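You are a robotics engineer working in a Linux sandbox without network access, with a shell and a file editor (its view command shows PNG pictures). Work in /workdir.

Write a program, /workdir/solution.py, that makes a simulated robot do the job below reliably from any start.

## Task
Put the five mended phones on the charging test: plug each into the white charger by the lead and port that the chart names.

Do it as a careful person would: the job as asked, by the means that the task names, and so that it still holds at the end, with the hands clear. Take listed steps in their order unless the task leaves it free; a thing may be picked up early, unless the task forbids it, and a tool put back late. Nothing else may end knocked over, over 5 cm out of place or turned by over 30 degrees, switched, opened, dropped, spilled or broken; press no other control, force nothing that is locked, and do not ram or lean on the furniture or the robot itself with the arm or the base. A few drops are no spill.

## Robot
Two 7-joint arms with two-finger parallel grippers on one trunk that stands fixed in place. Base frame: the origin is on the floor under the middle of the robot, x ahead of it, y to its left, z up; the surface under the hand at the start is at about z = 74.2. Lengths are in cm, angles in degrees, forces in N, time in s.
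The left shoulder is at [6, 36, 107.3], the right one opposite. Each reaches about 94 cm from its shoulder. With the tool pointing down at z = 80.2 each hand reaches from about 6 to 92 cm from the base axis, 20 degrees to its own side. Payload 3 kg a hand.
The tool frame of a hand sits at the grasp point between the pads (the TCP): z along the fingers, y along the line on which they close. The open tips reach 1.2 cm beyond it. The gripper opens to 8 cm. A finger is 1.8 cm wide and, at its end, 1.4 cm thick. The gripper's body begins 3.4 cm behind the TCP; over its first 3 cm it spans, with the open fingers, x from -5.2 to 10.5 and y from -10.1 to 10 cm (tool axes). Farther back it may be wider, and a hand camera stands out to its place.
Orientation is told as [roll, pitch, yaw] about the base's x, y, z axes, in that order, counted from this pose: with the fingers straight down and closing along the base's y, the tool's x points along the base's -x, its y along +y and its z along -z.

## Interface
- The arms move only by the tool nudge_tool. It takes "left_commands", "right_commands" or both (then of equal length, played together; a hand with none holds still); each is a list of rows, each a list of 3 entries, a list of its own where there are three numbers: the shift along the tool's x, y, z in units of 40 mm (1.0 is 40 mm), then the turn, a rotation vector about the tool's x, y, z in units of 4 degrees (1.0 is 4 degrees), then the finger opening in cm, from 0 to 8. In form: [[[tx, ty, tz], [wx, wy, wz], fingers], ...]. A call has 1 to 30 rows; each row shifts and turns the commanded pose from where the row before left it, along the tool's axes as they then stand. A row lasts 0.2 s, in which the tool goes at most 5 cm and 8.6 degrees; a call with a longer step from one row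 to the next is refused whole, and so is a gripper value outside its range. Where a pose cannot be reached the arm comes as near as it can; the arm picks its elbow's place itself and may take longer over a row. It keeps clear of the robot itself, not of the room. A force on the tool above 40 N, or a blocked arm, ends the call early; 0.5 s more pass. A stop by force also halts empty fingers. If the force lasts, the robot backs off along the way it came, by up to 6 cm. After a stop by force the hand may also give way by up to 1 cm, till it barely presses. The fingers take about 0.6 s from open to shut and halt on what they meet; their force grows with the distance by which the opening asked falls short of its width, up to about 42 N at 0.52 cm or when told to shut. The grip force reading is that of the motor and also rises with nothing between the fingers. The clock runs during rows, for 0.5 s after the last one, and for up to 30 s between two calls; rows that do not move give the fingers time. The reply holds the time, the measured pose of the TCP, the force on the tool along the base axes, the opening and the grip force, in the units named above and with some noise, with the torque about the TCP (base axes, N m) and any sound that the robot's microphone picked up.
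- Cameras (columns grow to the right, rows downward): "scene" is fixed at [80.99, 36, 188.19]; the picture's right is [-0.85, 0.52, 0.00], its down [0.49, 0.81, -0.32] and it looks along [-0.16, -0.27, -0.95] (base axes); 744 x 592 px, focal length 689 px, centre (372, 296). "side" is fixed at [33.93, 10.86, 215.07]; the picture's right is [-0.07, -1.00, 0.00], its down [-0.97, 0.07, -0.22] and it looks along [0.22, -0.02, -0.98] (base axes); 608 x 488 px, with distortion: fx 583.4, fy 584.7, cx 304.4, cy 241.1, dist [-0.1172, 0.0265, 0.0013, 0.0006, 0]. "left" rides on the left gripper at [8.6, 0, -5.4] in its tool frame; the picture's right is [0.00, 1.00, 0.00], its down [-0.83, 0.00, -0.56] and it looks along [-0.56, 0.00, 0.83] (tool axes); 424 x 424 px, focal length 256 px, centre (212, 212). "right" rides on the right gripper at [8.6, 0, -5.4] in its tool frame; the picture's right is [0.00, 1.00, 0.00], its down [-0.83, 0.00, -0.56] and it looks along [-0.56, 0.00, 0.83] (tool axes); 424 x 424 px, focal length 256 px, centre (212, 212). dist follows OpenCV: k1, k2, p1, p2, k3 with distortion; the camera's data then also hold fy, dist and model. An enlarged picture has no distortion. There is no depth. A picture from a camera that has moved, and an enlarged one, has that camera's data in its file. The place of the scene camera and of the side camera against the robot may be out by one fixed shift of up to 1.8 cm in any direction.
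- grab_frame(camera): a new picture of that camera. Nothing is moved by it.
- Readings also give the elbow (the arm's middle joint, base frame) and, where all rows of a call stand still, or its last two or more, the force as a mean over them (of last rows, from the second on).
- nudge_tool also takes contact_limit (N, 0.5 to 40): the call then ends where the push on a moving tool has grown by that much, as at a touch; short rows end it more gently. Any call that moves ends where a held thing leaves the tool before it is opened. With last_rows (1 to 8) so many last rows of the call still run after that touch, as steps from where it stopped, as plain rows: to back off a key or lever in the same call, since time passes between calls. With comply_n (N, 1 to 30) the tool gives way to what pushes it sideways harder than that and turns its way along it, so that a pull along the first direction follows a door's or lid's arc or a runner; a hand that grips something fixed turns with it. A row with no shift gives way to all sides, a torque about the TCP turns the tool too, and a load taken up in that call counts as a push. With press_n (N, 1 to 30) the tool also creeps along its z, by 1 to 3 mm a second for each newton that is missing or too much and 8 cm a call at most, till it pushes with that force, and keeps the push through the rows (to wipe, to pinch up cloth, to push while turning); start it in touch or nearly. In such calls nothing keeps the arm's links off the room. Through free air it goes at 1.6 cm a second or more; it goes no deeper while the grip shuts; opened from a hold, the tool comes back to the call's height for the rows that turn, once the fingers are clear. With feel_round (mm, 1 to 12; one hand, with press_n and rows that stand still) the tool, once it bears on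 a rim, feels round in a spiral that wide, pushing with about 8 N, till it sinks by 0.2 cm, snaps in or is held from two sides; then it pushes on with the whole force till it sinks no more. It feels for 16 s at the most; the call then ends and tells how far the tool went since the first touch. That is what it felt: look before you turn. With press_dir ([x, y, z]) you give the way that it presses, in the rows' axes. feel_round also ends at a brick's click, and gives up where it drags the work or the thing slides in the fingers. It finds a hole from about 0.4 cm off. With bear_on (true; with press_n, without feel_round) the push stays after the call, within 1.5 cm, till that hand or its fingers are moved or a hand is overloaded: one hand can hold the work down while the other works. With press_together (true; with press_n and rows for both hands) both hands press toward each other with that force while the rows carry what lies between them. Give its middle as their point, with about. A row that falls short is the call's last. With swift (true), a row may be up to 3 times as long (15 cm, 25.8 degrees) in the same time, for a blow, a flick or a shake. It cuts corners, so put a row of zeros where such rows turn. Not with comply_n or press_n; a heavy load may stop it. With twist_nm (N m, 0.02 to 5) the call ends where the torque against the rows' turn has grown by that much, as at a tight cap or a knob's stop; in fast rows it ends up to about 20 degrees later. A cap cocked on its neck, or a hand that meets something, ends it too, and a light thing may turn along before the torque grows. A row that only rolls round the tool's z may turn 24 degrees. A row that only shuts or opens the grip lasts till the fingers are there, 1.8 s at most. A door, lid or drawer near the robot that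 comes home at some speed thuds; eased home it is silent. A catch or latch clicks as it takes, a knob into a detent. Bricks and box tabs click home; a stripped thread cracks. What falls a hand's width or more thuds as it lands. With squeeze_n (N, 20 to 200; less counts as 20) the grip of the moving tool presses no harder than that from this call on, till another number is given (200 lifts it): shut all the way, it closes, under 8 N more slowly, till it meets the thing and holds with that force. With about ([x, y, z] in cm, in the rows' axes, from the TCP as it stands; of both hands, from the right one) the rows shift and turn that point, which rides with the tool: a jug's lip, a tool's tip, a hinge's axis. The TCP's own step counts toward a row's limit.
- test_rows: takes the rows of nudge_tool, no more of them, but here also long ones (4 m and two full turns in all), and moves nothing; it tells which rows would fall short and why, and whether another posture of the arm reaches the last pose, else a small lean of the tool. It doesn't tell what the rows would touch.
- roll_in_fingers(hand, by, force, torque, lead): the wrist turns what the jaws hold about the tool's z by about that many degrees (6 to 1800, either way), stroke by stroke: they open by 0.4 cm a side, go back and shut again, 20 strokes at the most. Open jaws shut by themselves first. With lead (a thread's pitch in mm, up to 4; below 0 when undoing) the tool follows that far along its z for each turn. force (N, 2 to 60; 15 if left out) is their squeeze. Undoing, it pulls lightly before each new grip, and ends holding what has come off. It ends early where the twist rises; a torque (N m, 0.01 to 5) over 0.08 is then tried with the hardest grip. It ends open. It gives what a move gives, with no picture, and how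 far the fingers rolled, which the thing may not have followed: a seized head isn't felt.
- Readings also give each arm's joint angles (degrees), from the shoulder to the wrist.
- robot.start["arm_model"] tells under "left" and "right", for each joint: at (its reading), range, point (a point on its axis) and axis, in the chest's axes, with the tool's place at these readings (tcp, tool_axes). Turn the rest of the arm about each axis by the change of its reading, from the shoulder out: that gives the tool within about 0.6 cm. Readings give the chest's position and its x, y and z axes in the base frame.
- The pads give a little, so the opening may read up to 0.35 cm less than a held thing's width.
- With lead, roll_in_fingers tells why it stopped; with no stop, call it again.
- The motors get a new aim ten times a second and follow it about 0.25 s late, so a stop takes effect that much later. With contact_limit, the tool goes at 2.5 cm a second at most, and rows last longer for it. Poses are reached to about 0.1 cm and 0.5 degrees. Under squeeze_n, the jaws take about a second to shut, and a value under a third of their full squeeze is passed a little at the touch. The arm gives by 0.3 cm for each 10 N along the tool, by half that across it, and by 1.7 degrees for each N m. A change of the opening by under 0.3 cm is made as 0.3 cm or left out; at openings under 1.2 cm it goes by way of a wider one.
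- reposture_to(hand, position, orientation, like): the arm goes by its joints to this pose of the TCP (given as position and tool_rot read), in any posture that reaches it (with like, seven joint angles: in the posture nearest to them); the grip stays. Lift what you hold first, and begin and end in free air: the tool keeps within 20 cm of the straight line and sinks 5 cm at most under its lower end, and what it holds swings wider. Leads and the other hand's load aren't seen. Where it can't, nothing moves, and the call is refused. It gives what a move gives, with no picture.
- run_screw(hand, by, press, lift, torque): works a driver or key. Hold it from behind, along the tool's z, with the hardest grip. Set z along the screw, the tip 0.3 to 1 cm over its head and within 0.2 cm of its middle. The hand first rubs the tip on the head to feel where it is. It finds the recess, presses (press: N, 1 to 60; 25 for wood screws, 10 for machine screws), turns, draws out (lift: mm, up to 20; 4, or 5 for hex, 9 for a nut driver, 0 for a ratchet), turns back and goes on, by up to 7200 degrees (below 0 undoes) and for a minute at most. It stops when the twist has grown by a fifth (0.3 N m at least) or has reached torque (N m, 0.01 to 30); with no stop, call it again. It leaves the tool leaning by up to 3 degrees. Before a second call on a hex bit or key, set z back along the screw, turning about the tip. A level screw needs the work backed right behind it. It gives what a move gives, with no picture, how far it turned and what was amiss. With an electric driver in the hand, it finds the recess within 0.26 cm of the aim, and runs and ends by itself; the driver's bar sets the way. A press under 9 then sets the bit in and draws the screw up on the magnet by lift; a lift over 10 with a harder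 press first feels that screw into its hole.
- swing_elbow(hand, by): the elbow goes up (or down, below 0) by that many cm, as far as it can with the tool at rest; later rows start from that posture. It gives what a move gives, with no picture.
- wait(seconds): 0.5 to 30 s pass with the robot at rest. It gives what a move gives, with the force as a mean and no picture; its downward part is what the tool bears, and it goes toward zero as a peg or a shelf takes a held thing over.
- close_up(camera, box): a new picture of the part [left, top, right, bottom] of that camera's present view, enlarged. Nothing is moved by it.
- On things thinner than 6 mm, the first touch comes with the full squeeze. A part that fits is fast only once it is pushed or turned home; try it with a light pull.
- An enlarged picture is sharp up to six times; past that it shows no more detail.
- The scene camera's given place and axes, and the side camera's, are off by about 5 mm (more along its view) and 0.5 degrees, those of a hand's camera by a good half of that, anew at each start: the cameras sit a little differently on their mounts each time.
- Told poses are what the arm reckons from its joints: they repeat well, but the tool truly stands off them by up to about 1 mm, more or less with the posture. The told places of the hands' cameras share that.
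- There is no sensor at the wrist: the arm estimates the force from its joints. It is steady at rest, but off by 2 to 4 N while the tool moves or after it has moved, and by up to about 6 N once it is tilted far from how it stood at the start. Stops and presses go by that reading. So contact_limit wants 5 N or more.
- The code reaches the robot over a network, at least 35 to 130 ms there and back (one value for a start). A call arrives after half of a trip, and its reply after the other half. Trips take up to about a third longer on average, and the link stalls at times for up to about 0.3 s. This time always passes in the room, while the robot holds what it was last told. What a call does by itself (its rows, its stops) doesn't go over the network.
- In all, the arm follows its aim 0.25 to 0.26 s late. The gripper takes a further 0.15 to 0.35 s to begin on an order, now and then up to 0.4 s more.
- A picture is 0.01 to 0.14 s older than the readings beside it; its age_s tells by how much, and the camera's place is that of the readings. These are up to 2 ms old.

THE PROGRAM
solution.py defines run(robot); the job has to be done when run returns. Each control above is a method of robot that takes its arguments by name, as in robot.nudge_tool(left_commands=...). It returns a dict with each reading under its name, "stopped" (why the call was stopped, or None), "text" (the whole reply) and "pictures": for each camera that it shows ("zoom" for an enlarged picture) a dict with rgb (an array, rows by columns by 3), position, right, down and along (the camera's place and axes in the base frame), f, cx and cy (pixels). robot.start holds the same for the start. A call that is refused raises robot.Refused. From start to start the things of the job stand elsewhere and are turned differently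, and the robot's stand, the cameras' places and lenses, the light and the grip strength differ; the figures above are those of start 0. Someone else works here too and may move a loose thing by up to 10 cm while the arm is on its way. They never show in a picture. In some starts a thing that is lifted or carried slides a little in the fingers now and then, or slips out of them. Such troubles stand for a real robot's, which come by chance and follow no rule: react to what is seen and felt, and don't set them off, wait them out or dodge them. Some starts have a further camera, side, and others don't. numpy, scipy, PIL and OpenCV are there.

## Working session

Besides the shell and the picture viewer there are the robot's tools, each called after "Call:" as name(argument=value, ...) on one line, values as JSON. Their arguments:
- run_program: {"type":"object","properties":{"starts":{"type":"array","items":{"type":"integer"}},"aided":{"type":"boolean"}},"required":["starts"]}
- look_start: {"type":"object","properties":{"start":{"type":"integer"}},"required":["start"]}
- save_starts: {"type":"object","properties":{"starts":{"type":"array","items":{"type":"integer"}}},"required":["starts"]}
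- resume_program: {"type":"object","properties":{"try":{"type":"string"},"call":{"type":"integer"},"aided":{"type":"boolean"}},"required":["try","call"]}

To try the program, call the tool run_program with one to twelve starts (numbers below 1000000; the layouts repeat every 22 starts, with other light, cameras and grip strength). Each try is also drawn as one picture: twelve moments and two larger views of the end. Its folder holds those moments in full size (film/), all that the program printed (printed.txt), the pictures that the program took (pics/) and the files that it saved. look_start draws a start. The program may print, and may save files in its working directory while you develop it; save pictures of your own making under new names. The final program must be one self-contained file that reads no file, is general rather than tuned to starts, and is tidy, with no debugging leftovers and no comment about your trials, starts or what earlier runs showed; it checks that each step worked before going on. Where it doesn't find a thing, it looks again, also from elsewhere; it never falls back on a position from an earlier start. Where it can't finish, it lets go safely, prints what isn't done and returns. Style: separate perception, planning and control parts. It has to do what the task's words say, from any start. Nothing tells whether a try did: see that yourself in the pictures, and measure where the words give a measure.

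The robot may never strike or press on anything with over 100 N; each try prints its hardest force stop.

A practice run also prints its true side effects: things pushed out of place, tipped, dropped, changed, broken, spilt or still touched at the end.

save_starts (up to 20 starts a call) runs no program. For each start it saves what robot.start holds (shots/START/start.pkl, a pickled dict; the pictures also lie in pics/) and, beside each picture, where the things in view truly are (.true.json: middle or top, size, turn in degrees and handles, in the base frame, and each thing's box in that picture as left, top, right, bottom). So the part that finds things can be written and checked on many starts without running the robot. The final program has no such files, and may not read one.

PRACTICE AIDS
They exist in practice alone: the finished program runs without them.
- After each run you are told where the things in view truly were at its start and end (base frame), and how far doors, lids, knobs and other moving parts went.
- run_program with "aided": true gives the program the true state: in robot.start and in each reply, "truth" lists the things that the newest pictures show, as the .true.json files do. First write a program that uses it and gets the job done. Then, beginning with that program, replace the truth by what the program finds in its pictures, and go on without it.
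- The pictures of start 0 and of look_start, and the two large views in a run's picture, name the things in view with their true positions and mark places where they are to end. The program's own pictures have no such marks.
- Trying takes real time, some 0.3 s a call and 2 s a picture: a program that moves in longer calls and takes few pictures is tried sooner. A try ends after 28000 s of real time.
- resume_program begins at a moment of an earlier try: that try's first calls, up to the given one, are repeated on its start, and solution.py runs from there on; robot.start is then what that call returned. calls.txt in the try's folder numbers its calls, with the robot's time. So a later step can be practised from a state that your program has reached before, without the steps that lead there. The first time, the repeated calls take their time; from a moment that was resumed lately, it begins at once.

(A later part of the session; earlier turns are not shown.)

```bash
cd /workdir; cat > dev/s5.py <<'E'
import re,sys,glob,numpy as np,collections
for f in sorted(sum((glob.glob(f'/workdir/runs/{g}/log.txt') for g in sys.argv[1:]),[])):
    R=collections.defaultdict(list); Z=collections.defaultdict(list); first=False
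    for l in open(f):
        if 'STEP' in l and 'UNKINK' not in l: w=l.split(); st=w[4][0].upper()+w[5][0]; first=True
        if '  port d' in l and float(l.split()[-1])>.8:
            p=np.array(eval(re.search(r'port d\d+ (\[.*?\])',l)[1])); Z[st[1]].append(p[2]-(80.05 if st[0]=='S' else 76.4))
        if '  held' in l and first and float(re.search(r'score (\S+)',l)[1])>.85:
            first=False; a,u=eval(re.search(r'held d\d+ (\[.*?\])',l)[1]); R[st[1]].append(u+0.36*a*0)
    print(f.split('/')[-2][-2:],*[f"{h} seen {np.median(Z[h]):.2f} held {np.round(R[h],2).tolist() if h=='r' else np.median(R[h]).round(2)}" for h in 'lr' if R[h]])
E
python dev/s5.py '037*' '024*' | sed 's/, /,/g'
```

```text
25 l seen 0.00 held -0.03 r seen -0.06 held [0.07,0.02,0.26,0.13]
39 l seen 0.04 held 0.01
46 l seen -0.01 held 0.02 r seen -0.48 held [0.01]
48 l seen 0.06 held -0.04 r seen -0.10 held [0.1,0.01,0.0,0.0,0.02]
50 l seen 0.00 held -0.04 r seen -0.04 held [-0.07,-0.11,-0.07,0.02]
52 l seen 0.04 held 0.01
54 l seen 0.02 held 0.09 r seen -0.22 held [-0.05,-0.08,0.1]
57 l seen 0.06 held 0.01 r seen -0.09 held [-0.03,-0.02,-0.01,0.02,-0.07]
66 l seen 0.05 held 0.01 r seen -0.05 held [-0.04,-0.06]
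67 l seen 0.03 held 0.0 r seen -0.13 held [-0.06,-0.01]
69 l seen 0.04 held 0.02 r seen -0.02 held [0.08,-0.11,0.5,0.21,0.22,0.5,0.02,-0.18,-0.01]
71 l seen 0.05 held 0.02 r seen -0.13 held [-0.02,0.09]
73 l seen 0.08 held 0.05 r seen -0.03 held [0.02,0.02,0.08,0.13,0.02,-0.14]
75 l seen 0.06 held 0.08 r seen -0.12 held [-0.17,-0.09,-0.04]
77 l seen 0.01 held 0.02 r seen -0.04 held [0.19,0.04,0.03,-0.02]
79 r seen -0.04 held [-0.05,0.11]
80 l seen 0.02 held -0.02 r seen -0.23 held [0.03,-0.05,0.01,0.07,0.09,-0.06]
81 l seen 0.06 held 0.03 r seen -0.12 held [0.03,-0.14,0.05,0.01,0.05,0.12]
```

```bash
cd /workdir; for r in 037_start80 037_start81 024_start46 037_start69; do echo $r; grep -E "STEP|  held|  seat|  port d|  sink" runs/$r/log.txt | awk '/STEP/{r=($6=="right"); h=$4" "$5} r&&!/STEP/{print h,$0}' | sed -E 's/\[[0-9]+ [0-9]+s\] +//; s/ d[0-9]+//; s/moved.*//; s/score [0-9.]+//; s/, /,/g' | head -12 | cut -c1-100; done
```

```text
037_start80
yellow large port [65.27,11.23,76.18] 
yellow large held [0.06,0.03] up -6.0 roll 0.0  true [0.1,0.1] up -5
yellow large seat True off [0.17,-0.03,-0.06] pushes 1.03s
white large port [65.35,-3.06,76.33] 
white large held [-0.02,-0.05] up 0.5 roll 0.0  true [0.05,-0.06] up 2
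white large seat True off [0.12,-0.05,0.03] pushes 1.08s
blue large port [65.44,4.09,76.15] 
blue large held [0.0,0.01] up -0.5 roll -2.0  true [0.18,0.07] up 0
blue large seat True off [-0.02,-0.05,-0.08] pushes 1.22s
red large port [65.32,0.46,76.15] 
red large held [0.03,0.07] up -5.0 roll 0.0  true [0.14,0.12] up -3
red large seat True off [0.06,-0.05,-0.05] pushes 1.14s
037_start81
yellow large sink 0.06
yellow large sink 0.08
yellow large port [75.42,6.3,76.27] 
yellow large held [0.06,0.03] up -5.5 roll 0.0  true [0.1,0.02] up -4
yellow large seat True off [0.04,-0.08,-0.08] pushes 2.03 2.03 1.16s
white large port [75.46,-8.11,76.27] 
white large held [0.11,-0.14] up -1.5 roll 0.0  true [0.18,-0.14] up 0
white large seat True off [0.22,-0.09,-0.22] pushes 1.69 0.98s~
blue large port [75.39,-0.9,76.32] 
blue large held [0.07,0.05] up -2.0 roll 0.0  true [0.11,0.08] up 0
blue large seat True off [0.1,-0.08,-0.05] pushes 1.10s
red large port [75.4,-4.49,76.3] 
024_start46
white large port [70.31,1.48,75.92] 
white large port [70.31,1.48,75.92] 
white large held [0.17,0.01] up -1.0 roll 2.0  true [0.29,0.36] up 1
white large seat True off [0.05,0.03,-0.02] pushes 1.15s
037_start69
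yellow large port [60.41,6.42,76.35] 
yellow large held [0.03,0.08] up -3.5 roll 0.0  true [0.01,0.06] up -3
yellow large seat True off [0.1,-0.07,0.02] pushes 1.10s
blue large sink 0.1
white large port [60.43,-8.01,76.36] 
white large held [-0.04,-0.11] up 0.5 roll 0.0  true [0.14,-0.2] up 0
white large seat True off [-0.15,-0.11,-0.03] pushes 2.17 2.16 1.36s
green large port [60.39,2.84,76.39] 
green large held [0.07,0.5] up -2.0 roll 0.0  true [0.08,0.08] up -11
green large seat False off [-1.34,0.14,-0.08] pushes 2.02 2.01 2.01 2.01
green large port [60.39,2.86,76.38] 
green large held [0.11,0.16] up -16.5 roll 0.0  true [0.08,0.15] up -11
```

```bash
cd /workdir && wc -l src/*.py && cat src/a_head.py
```

```text
  135 src/a_head.py
  134 src/b_view.py
  205 src/c_station.py
  307 src/d_leads.py
   97 src/e_close.py
  546 src/f_plan.py
  530 src/g_control.py
 1954 total
"""Plug the five mended phones into the test charger as the chart says.

The program reads the chart, puts the large plug of every lead into its port of the
charger and then the other plug into its phone, and checks all ten at the end.  A plug
that the hand cannot get at is first laid somewhere better.

Lengths are in cm, angles in degrees, and places are in the base frame.
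"""
import re
from dataclasses import dataclass, field, replace
from functools import cached_property
from itertools import combinations, product

import cv2
import numpy as np
from scipy import optimize
from scipy.spatial import cKDTree
from scipy.spatial.transform import Rotation

HANDS = ("left", "right")
LEADS = 5

# Sizes of the equipment.
MAT_Z = 74.2
MAT_THICKNESS = 0.2
CORD_THICKNESS = 0.35
CORD_LENGTH = 30.0
CORD_STEP = 0.5
STRAIN_RELIEF = 1.0
PHONE_TOP = MAT_Z + 6.3
CHARGER_TOP = MAT_Z + 4.1
PHONE_THICKNESS = 0.9

# Outlines, measured from the phones' front ends: far side, near side, half the length.
RACK = (-16.0, 0.2, 19.6)
CHARGER = (1.4, 5.7, 9.3)
CHARGER_FEET = (2.0, 5.0, 11.7)
MAT_EDGE = 22.0
LEFT_WALL = 55.0


@dataclass(frozen=True)
class PlugKind:
    """The moulded body of a plug, the metal that stands out of it, the push it takes (N), and its ports."""
    name: str
    length: float
    width: float
    height: float
    metal: float
    push: float
    port_z: float
    ports: tuple

    @property
    def shapes(self):
        """How such a plug may lie: flat, and on its edge too if it is narrow."""
        on_edge = replace(self, width=self.height, height=self.width)
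        return (self, on_edge) if self.width < 2 * self.height else (self,)


LARGE = PlugKind("large", 2.4, 1.6, 0.8, 0.9, 24.0, MAT_Z + 2.2, ((1.32, 0.56),))
SMALL = PlugKind("small", 2.1, 1.2, 0.7, 0.65, 21.0, MAT_Z + 5.85, ((0.82, 0.29), (0.95, 0.355)))
KINDS = (LARGE, SMALL)


def other_end(kind):
    return SMALL if kind is LARGE else LARGE


class Trouble(Exception):
    """A step did not work out."""


def heading_vector(heading):
    """The level unit vector, or vectors, with that heading."""
    angle = np.radians(heading)
    return np.stack([np.cos(angle), np.sin(angle)], axis=-1)


def heading_of(vector):
    return float(np.degrees(np.arctan2(vector[1], vector[0])))


def wrap(angle):
    return (angle + 180.0) % 360.0 - 180.0


def ramp(value, low, high):
    """Rises from 0 at low to 1 at high."""
    return np.clip((value - low) / (high - low), 0, 1)


def lift(xy, z):
    """Points of the plane, put at a height."""
    xy = np.asarray(xy, float)[..., :2]
    return np.concatenate([xy, np.broadcast_to(z, xy.shape[:-1])[..., None]], axis=-1)


def placed(local, xy, heading):
    """Level (ahead, left) offsets, set down at places with headings: places by offsets by 2."""
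    ahead, left = (heading_vector(heading + turn)[..., None, :] for turn in (0, 90))
    return np.asarray(xy)[..., None, :2] + local[:, :1] * ahead + local[:, 1:2] * left


def tool_axes(pitch, yaw, roll=0.0):
    """The tool's x, y and z, as columns; the roll is about the level line that the yaw points along."""
    turn = Rotation.from_euler("yxz", [pitch, roll, yaw], degrees=True)
    return turn.as_matrix() @ np.diag([-1.0, 1.0, -1.0])


def grid(*ranges):
    """All combinations of the given values, one to a row."""
    return np.stack(np.meshgrid(*ranges, indexing="ij"), axis=-1).reshape(-1, len(ranges))


def span(half, step):
    count = int(round(half / step))
    return np.arange(-count, count + 1) * step


def distances(points, others):
    """How far each point is from the nearest of the others; endless if there are none."""
    return cKDTree(others).query(points)[0]


def climb(score, start, stages):
    """Search ever finer grids round the best point; a stage lists (half, step) per axis."""
    best, value = np.asarray(start, float), -np.inf
    for stage in stages:
        trials = best + grid(*(span(half, step) for half, step in stage))
        values = score(trials)
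        best, value = trials[np.argmax(values)], float(np.max(values))
    return best, value
```

```bash
cd /workdir && cat src/g_control.py | head -520
```

```text
# =========================================================================== control

class Arms:
    """Moves the hands; one works while the other rests."""

    def __init__(self, robot):
        self.robot, self.state = robot, robot.start
        self.reach = Reach(robot.start)
        self.fingers = {hand: 8.0 for hand in HANDS}
        self.hand = HANDS[0]
        self.heard = set()

    def reading(self, name):
        return self.state[f"{self.hand}_{name}"]

    def pose(self):
        pitch, roll, yaw = Rotation.from_euler("xyz", self.reading("tool_rot"), True).as_euler("yxz", True)
        return Pose(np.array(self.reading("position"), float), pitch, yaw, roll)

    def still(self, count):
        return [[[0, 0, 0], [0, 0, 0], self.fingers[self.hand]]] * count

    def rows(self, targets, stride):
        """Rows that lead from the present pose through the targets, a stride at a time."""
        path = [self.pose(), *self.reach.path(self.hand, [self.pose(), *targets], stride)]
        rows = []
        for before, after in zip(path, path[1:]):
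            shift = (after.position - before.position) @ before.axes
            turn = Rotation.from_matrix(before.axes.T @ after.axes).as_rotvec(degrees=True)
            rows.append([(shift / 4).tolist(), (turn / 4).tolist(), self.fingers[self.hand]])
        return rows

    def play(self, rows, **options):
        """Play rows on the working hand; gives why they were stopped, or None."""
        for first in range(0, len(rows), 30):
            self.state = self.robot.nudge_tool(**{f"{self.hand}_commands": rows[first:first + 30]}, **options)
            self.heard.update(*(re.findall(r"\w+", line) for line in re.findall("heard:.*", self.state["text"])))
            if self.state["stopped"]:
                return self.state["stopped"]
        return None

    def reposture(self, target, onward):
        """Go to a pose by the joints, in the best posture for what follows; gives whether that could be done."""
        posture = self.reach.best_posture(self.hand, self.reading("joint angles"), [target, *onward])
        turn = Rotation.from_euler("yxz", [target.pitch, target.roll, target.yaw], True).as_euler("xyz", True)
        try:
            self.state = self.robot.reposture_to(hand=self.hand, position=target.position.tolist(),
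                                                 orientation=turn.tolist(), like=posture.tolist())
        except self.robot.Refused:
            return False
        return True

    def foresee(self, targets):
        """The postures that the arm would pass on its way through the targets."""
        return self.reach.trail(self.hand, self.reading("joint angles"), [self.pose(), *targets])

    def meets_wall(self, targets):
        trail = self.foresee(targets)
        return self.reach.wall_room(self.hand, trail)[0] < min(self.reach.wall_room(self.hand, trail[:1])[0] - 0.3, 0)

    def go(self, *targets, stride=4.0, **options):
        if self.meets_wall(targets) and self.pose().position[2] > CLEAR_Z - 5:
            self.reposture(self.pose(), targets)
        if self.meets_wall(targets):
            raise Trouble("the elbow would meet the wall")
        stopped = self.play(self.rows(targets, stride) + self.still(1), **options)
        if stopped:
            raise Trouble(f"a move was stopped: {stopped}")
        pose, target = self.pose(), targets[-1]
        if np.linalg.norm(pose.position - target.position) > 0.7 or abs(wrap(pose.yaw - target.yaw)) > 4:
            raise Trouble("the hand fell short of a pose")

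    def settle(self, target):
        for _ in range(2):
            if np.linalg.norm(self.pose().position - target.position) > 0.05:
                self.go(target)

    def ease_to(self, target, stride, force):
        """Go toward a pose, but not against more than that force; gives whether nothing stopped it."""
        return not self.play(self.rows([target], stride) + self.still(1), contact_limit=force)

    def travel(self, target, onward=()):
        """Go to a pose above everything on the table, in a posture that suits the poses to follow."""
        way = [pose.at(max(pose.position[2], TRAVEL_Z)) for pose in (self.pose(), target)]
        if self.is_resting() or self.reach.strain(self.hand, self.foresee([*way, target, *onward]))[0] > 0:
            self.swing_to(target.at(max(target.position[2], CLEAR_Z)), [target, *onward])
            way = []
        self.go(*way, target)

    def swing_to(self, target, onward=()):
        """Go to a high pose by the joints if the arm can."""
        if self.pose().position[2] < CLEAR_Z - 0.5:
            self.go(self.pose().at(CLEAR_Z))
        if not self.reposture(target, onward):
            self.go(target)

    def is_resting(self):
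        return np.linalg.norm(self.pose().position - REST[self.hand].position) < 1

    def rest(self):
        if not self.is_resting():
            self.swing_to(REST[self.hand])

    def use(self, hand):
        if hand != self.hand:
            self.rest()
            self.hand = hand

    def grip(self, opening):
        """Open or shut the fingers at rest; gives the opening that they come to."""
        self.fingers[self.hand] = opening
        self.play(self.still(4))
        return self.reading("opening")

    def sink(self, target):
        """Go gently down to a pose; gives how far above it the hand was held up."""
        for _ in range(3):
            before = self.pose().position[2]
            if self.ease_to(target, 0.09, 7) or not target.position[2] + 0.1 < self.pose().position[2] < before - 0.08:
                break
        return self.pose().position[2] - target.position[2]

    def push(self, target, force):
        """Go slowly toward a pose till that force is met, and ease off; gives how far short it stays."""
        stride = max(np.linalg.norm(target.position - self.pose().position) / 28, 0.06)
        if self.ease_to(target, stride, force):
            strain = (self.pose().position - target.position) @ self.pose().axes
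            self.play([[(strain / 4).tolist(), [0, 0, 0], self.fingers[self.hand]], *self.still(1)])
        return (target.position - self.pose().position)[:2] @ heading_vector(target.yaw)


class Eyes:
    """Takes pictures with the working hand's camera, corrected for its mount and its colour cast."""

    def __init__(self, arms):
        self.arms, self.robot = arms, arms.robot
        self.lenses = {hand: View.of(arms.robot.start["pictures"][hand]) for hand in HANDS}
        self.places = {hand: CAMERA_PLACE for hand in HANDS}
        self.whites = {hand: np.ones(3) for hand in HANDS}

    def take(self, box=None):
        hand = self.arms.hand
        if box is None:
            view = View.of(self.robot.grab_frame(camera=hand)["pictures"][hand])
        else:
            view = View.of(self.robot.close_up(camera=hand, box=[int(edge) for edge in box])["pictures"]["zoom"])
        shift = (self.places[hand] - CAMERA_PLACE) @ CAMERA_AXES.T @ view.axes
        return replace(view, rgb=(view.rgb / self.whites[hand]).astype(np.float32), position=view.position + shift)

    def calibrate(self, opening):
        hand, size = self.arms.hand, len(self.lenses[self.arms.hand].rgb)
        self.whites[hand] = self.whites[hand] * white_of(self.take().rgb)
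        self.places[hand] = find_camera_place(self.take(np.array([1, 2, 3, 4]) * size / 4), opening)

    def detailed(self, parts):
        """The whole view, put together from parts by parts enlarged pictures."""
        whole = self.take()
        side = -(-len(whole.rgb) // parts)
        starts = np.round(np.linspace(0, len(whole.rgb) - side, parts))
        return View.joined(whole, [self.take([x, y, x + side, y + side]) for y, x in grid(starts, starts)])

    def close(self, point, radius):
        """An enlarged picture of what lies within a radius of a point."""
        pose, lens = self.arms.pose(), self.lenses[self.arms.hand]
        local = (point - pose.position) @ pose.axes
        middle = in_tool_frame(lens, self.places[self.arms.hand]).pixels(local)
        half = int(np.clip(radius * lens.focal / np.linalg.norm(local - CAMERA_PLACE), 36, 200))
        x, y = np.clip(middle, half, len(lens.rgb) - half).astype(int)
        return self.take([x - half, y - half, x + half, y + half])

    def held(self, kind):
        """An enlarged picture of the plug between the fingers, in the tool's frame."""
        ahead, up = hold_of(kind)
        view = self.close(self.arms.pose().moved(ahead, up=up).position, 1.9)
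        return in_tool_frame(view, self.places[self.arms.hand])


def first_that_works(attempt, options):
    """The result of the first option that gives no trouble."""
    trouble = Trouble("there is no way to try")
    for option in options:
        try:
            return attempt(option)
        except Trouble as error:
            trouble = error
    raise trouble


class Job:
    """The whole job, step by step."""

    ROUNDS = 60
    SNAG = 8.0
    LOOSE = 0.3
    AIMS = (((0, 0), (0, 0.14), (-0.13, -0.07), (0.13, -0.07)),
            ((0, 0), (0, -0.14), (-0.13, 0.07), (0.13, 0.07)),
            ((0, 0), (-0.2, 0), (0.2, 0), (0, 0.24)))

    def __init__(self, robot):
        self.arms = Arms(robot)
        self.eyes = Eyes(self.arms)
        self.reach = self.arms.reach
        self.planner = Planner(self.reach)
        self.station, self.leads = None, []
        self.trail = []

    # Looking round

    def look_from(self, pose, parts, fingers):
        self.arms.use(self.reach.best_hand(pose, self.arms.hand))
        self.arms.swing_to(pose)
        self.arms.grip(fingers)
        return self.eyes.detailed(parts)

    def over_station(self, out, aside, height, pitch):
        return Pose(lift(self.station.place(out, aside), MAT_Z + height), pitch, self.station.heading)

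    def calibrate(self, hand):
        def attempt(option):
            opening, pitch = option
            self.arms.travel(replace(READY[hand], pitch=pitch))
            self.eyes.calibrate(self.arms.grip(opening))

        self.arms.use(hand)
        first_that_works(attempt, [(3.6, 10.0), (2.4, 25.0), (3.0, -10.0)])

    def find_phones(self):
        places = [(52, 6, 112), (45, 0, 112), (58, 12, 110), (50, -10, 114), (50, 22, 114), (38, 6, 116)]
        poses = [Pose(np.array(place, float), -5.0, 0.0) for place in places]
        return first_that_works(lambda pose: find_station(self.look_from(pose, 2, 8.0)), poses)

    def read_orders(self):
        def attempt(places):
            near, far = (self.over_station(*place) for place in places)
            glyphs, sockets = find_charger_numbers(self.look_from(near, 2, 8.0), self.station)
            return match_chart(read_chart(self.look_from(far, 2, 8.0)), self.station, glyphs, sockets)

        charger = [(12, 0, 22, 0), (15, 4, 26, 0), (10, -4, 20, -5)]
        chart = [(15, 0, 30, -35), (13, 6, 30, -38), (13, -6, 30, -38), (20, 0, 34, -32)]
        return first_that_works(attempt, zip(charger * 4, chart * 3))

    def next_step(self, kind):
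        """Look the table over, from elsewhere too while a plug is missing, and choose a step."""
        options = []
        for out, aside in ((19.5, 0), (21, 17), (21, -17), (33, 0)):
            view = self.look_from(self.over_station(out, aside, 37, 22), 3, 0.0)
            scene = Scene(view, self.station, self.leads)
            step = self.planner.choose(scene, self.station, self.leads, kind, self.arms.hand)
            missing = sum(kind not in lead.plugged and (lead, kind) not in scene.plugs for lead in self.leads)
            if step and not missing:
                return step
            options.append(step and step.dearer(30 * missing))
        return cheapest(options)

    # Taking and laying down

    def aim(self, step):
        """Look closely at what is to be grasped, and give the pose that grasps it."""
        hovers = [replace(step.grasp.moved(2, up=10), pitch=0.0), step.grasp.moved(up=10)]
        hover = next((pose for pose in hovers if self.reach.margin(step.hand, pose) > 1), hovers[-1])
        self.arms.travel(hover, step.course(self.station))
        tinted = Tinted(self.eyes.close(lift(step.xy, MAT_Z + 0.4), 4.5), step.lead.colour)
        if step.by_cord:
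            xy, heading, score = fit_cord(tinted, step.xy, step.heading)
        else:
            plug = fit_loose_plug(tinted, step.kind, step.xy, step.heading)
            xy, heading, score = plug.xy, plug.heading, plug.score
        if score < 0.4:
            raise Trouble("the lead is not where it was seen")
        return step.grip.pose(xy, heading)

    def take(self, step):
        arms = self.arms
        arms.use(step.hand)
        arms.fingers[step.hand] = CORD_OPENING if step.by_cord else step.kind.width + 0.8
        grasp = grounded(self.station, self.aim(step), arms.fingers[step.hand])
        arms.go(grasp.at(TRAVEL_Z - 1), grasp.moved(up=3))
        arms.go(grasp.moved(up=0.9), stride=0.7, contact_limit=10)
        if arms.sink(grasp.moved(up=0.03 if step.by_cord else 0.07)) > 0.17:
            raise Trouble("something lies under the fingers")
        arms.grip(0.0)

    def is_on_edge(self, step):
        return not step.by_cord and -0.25 < self.arms.reading("opening") - step.kind.height < 0.15

    def check_hold(self, step):
        """A plug that is only to be laid elsewhere may be held by its flat sides too."""
        least, most = (step.kind.height if step.goal else step.kind.width) - 0.3, step.kind.width + 0.1
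        if step.by_cord:
            least, most = 0.05, CORD_THICKNESS - 0.02
        if not least < self.arms.reading("opening") < most:
            raise Trouble(f"the fingers do not hold the lead properly: {self.arms.reading('opening')} cm")

    def carry(self, step, pose):
        """Take what is held to a pose, minding for snags."""
        self.arms.go(pose, stride=0.9, contact_limit=self.SNAG)
        self.check_hold(step)

    def haul(self, step):
        """Lift what was taken and bring it along the step's route, remembering the way back."""
        self.check_hold(step)
        self.trail = [self.arms.pose()]
        for pose in step.route(self.trail[0], self.station):
            self.carry(step, pose)
            self.trail.append(pose)

    def lay_down(self, pose):
        self.arms.ease_to(pose.moved(up=0.6), 0.5, self.SNAG)
        self.arms.ease_to(pose.moved(up=0.12), 0.12, self.SNAG)
        self.release(0.9)

    def release(self, rise):
        """Open a little, rise clear, and open wide so that no cord stays on top of a pad."""
        arms, self.trail = self.arms, []
        opening = arms.grip(max(arms.reading("opening") + 0.75, CORD_OPENING))
        up, right = rise * heading_vector(arms.pose().roll)
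        arms.ease_to(arms.pose().moved(0, -right, up), 1.0, 15)
        arms.grip(min(opening + 2.0, 5.0))

    # Plugging in

    def find_port(self, step):
        """See the port from beside it and from the stage before it, and the plug on the way there."""
        kind, heading = step.kind, self.station.heading
        near = step.lead.port(kind, self.station)
        inward = -1 if self.station.local(near)[1] > 0 else 1

        def stage(port):
            return seated_grasp(kind, port, heading).moved(-STAGE)

        def attempt(side):
            self.carry(step, stage(near).moved(*side))
            beside, port = self.eyes.close(near, 3.0), near
            self.carry(step, stage(near).moved(-2, up=3))
            from_above = self.eyes.held(kind)
            for _ in range(2):
                self.carry(step, stage(port))
                before, (port, score) = port, fit_port([self.eyes.close(port, 2.2), beside], kind, near, heading)
                if abs(self.station.local(port)[1] - self.station.local(before)[1]) < 0.2:
                    break
            if score < 0.6:
                raise Trouble("the port does not show")
            return port, [from_above, self.eyes.held(kind)]

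        return first_that_works(attempt, [(2, 6.5 * inward, 4), (2, 3.5 * inward, 7), (0, -6 * inward, 4)])

    def measure(self, step, least_fit):
        """See the port and the held plug; gives the port and the pose that seats the plug."""
        port, views = self.find_port(step)
        level, (ahead, up) = tool_axes(GRASP_PITCH, 0.0), hold_of(step.kind)
        held, (pitch, roll), score = fit_held_plug(views, step.kind, np.array([ahead, 0, up]) @ level, level)
        if score < least_fit or not -16 < pitch < 20 or abs(roll) > 22:
            raise Trouble("the plug sits badly in the fingers")
        port = lift(port, 0.3 * port[2] + 0.7 * step.kind.port_z)
        inside = Pose(port, GRASP_PITCH + pitch, self.station.heading, roll).moved(-step.kind.length / 2)
        return port, replace(inside, position=inside.position - inside.axes @ held).moved(up=0.03)

    def seat(self, kind, seated, aims):
        """Push the plug straight at the port, and at places just round it; gives whether it snapped in."""
        arms, overrun = self.arms, 1.2
        arms.heard.discard("snap")
        for left, up in aims:
            aim = seated.moved(0, left, up)
            before = aim.moved(-kind.metal - 0.5)
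            arms.go(before, stride=0.5)
            arms.settle(before)
            depth = kind.metal + overrun - arms.push(aim.moved(overrun), kind.push)
            if "snap" not in arms.heard and depth > 0.15:
                arms.push(aim.moved(overrun), kind.push + 5)
            if "snap" in arms.heard:
                return True
            arms.go(arms.pose().moved(-max(depth, 0) - 0.5), stride=0.3)
            if depth > 0.3:
                break
        return False

    def drive_home(self, kind):
        """Push a plug that is in its port on, till it goes no farther."""
        for _ in range(3):
            if self.arms.push(self.arms.pose().moved(1.5), kind.push) > 1.4:
                return

    def plug_in(self, step):
        arms, kind = self.arms, step.kind
        for aims, least_fit in zip(self.AIMS, (0.3, 0.8, 0.8)):
            port, seated = self.measure(step, least_fit)
            near = seated.moved(-kind.metal - 1.1)
            arms.go(arms.pose().moved(up=1.0), near.moved(up=1.0), near, stride=1.0)
            if self.seat(kind, seated, aims):
                step.lead.plugged[kind] = port
                self.drive_home(kind)
                self.release(3.0)
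                return
            self.check_hold(step)
            arms.go(near.moved(-0.5), near.moved(-2.5, up=2), stride=0.5)
        raise Trouble("the plug does not go in")

    def push_home(self, lead, plug):
        """Grasp a plug that stands out of its port and push it the rest of the way."""
        arms, kind = self.arms, plug.kind
        grasp = plug_grasp(kind, lift(plug.xy, lead.plugged[kind][2]), self.station.heading)
        arms.use(self.reach.best_hand(grasp, arms.hand))
        arms.fingers[arms.hand] = kind.width + 0.65
        arms.travel(grasp.moved(up=3))
        arms.go(grasp, stride=0.4, contact_limit=8)
        if abs(arms.grip(0.0) - kind.width) < 0.3:
            self.drive_home(kind)
        self.release(3.0)

    def inspect(self, lead, kind):
        """The plug at a port and how far it stands out, seen from the side; or None."""
        port, heading = lead.plugged[kind], self.station.heading
        middle = port - lift(heading_vector(heading), 0) * kind.length / 2
        hand = self.reach.best_hand(seated_grasp(kind, port, heading), self.arms.hand)
        side = -1 if hand == "left" else 1
        self.arms.use(hand)
        self.arms.fingers[hand] = 4.0
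        for turn, pitch, ahead in ((90, -5, 2), (60, -15, 2), (30, -15, 1), (0, -15, 0), (0, -15, -3)):
            pose = Pose(middle, pitch, heading + side * turn).moved(ahead, up=11)
            if self.reach.margin(hand, pose) > 1:
                self.arms.travel(pose)
                seen = find_gap(self.eyes.close(middle, 5.0), self.station, lead, kind)
                if seen:
                    return seen
        return None

    def check_plugs(self, kind):
        """Look at each plug of a kind in its port; gives whether all were found fully home."""
        sound = True
        leads = [lead for lead in self.leads if kind in lead.plugged]
        for lead in sorted(leads, key=lambda lead: -self.station.local(lead.plugged[kind])[1]):
            seen = self.inspect(lead, kind)
            if seen is None:
                del lead.plugged[kind]
            elif seen[1] > self.LOOSE:
                self.push_home(lead, seen[0])
            sound &= seen is not None and seen[1] <= self.LOOSE
        return sound

    # The order of the work

    def carry_out(self, step):
        try:
            self.take(step)
            if self.is_on_edge(step):
                step = self.planner.unkinking(step) or step
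            self.haul(step)
            if step.goal:
                self.lay_down(step.goal)
            else:
                self.plug_in(step)
        except Trouble:
            slipped = bool(self.trail) and self.arms.reading("opening") < 0.05
            self.planner.note(step, badly_placed=not slipped)
            raise
        self.planner.note(step, badly_placed=False)

    def let_go(self):
        """Take whatever is still held back the way it came, put it down, and lift the hand."""
        arms = self.arms
        if self.trail and arms.reading("opening") > 0.05:
            place = self.trail[0]
            for pose in reversed(self.trail[1:]):
                if not any(arms.ease_to(pose, 0.9, self.SNAG) for _ in range(2)):
                    place = arms.pose().at(place.position[2])
                    break
            arms.ease_to(place.moved(up=1.0), 0.7, self.SNAG)
            self.lay_down(place)
        elif self.trail or arms.pose().position[2] < TRAVEL_Z - 1:
            self.release(0.9)
        if arms.pose().position[2] < TRAVEL_Z:
            arms.play(arms.rows([arms.pose().at(TRAVEL_Z)], 1.0))

    def loose_ends(self):
        return [(lead, kind) for kind in KINDS for lead in self.leads if kind not in lead.plugged]

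    def work(self):
        """Gives whether all ten plugs were seen to be home at the end."""
        for hand in HANDS:
            self.calibrate(hand)
        self.station = self.find_phones()
        self.reach.wall = self.station.place(0.0, LEFT_WALL)[1]
        self.leads = self.read_orders()
        charger_checked, idle = False, 0
        for _ in range(self.ROUNDS):
            loose = self.loose_ends()
            try:
                if "pop" in self.arms.heard:
                    self.arms.heard.remove("pop")
                    for kind in KINDS:
                        self.check_plugs(kind)
                    continue
                if not loose:
                    if self.check_plugs(SMALL) and self.check_plugs(LARGE):
                        return True
                    continue
                step = self.next_step(loose[0][1])
                idle = 0 if step else idle + 1
                if step and step.kind is SMALL and not step.goal and not charger_checked:
                    charger_checked = True
                    if not self.check_plugs(LARGE):
                        continue
                if step:
                    self.carry_out(step)
                elif idle == 2:
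                    break
            except Trouble as trouble:
                print(f"Trying again: {trouble}")
                self.let_go()
        return False


def run(robot):
    job = Job(robot)
    try:
        done = job.work()
    except (Trouble, robot.Refused) as trouble:
        print(f"Stopped: {trouble}")
        done = False
        job.let_go()
```

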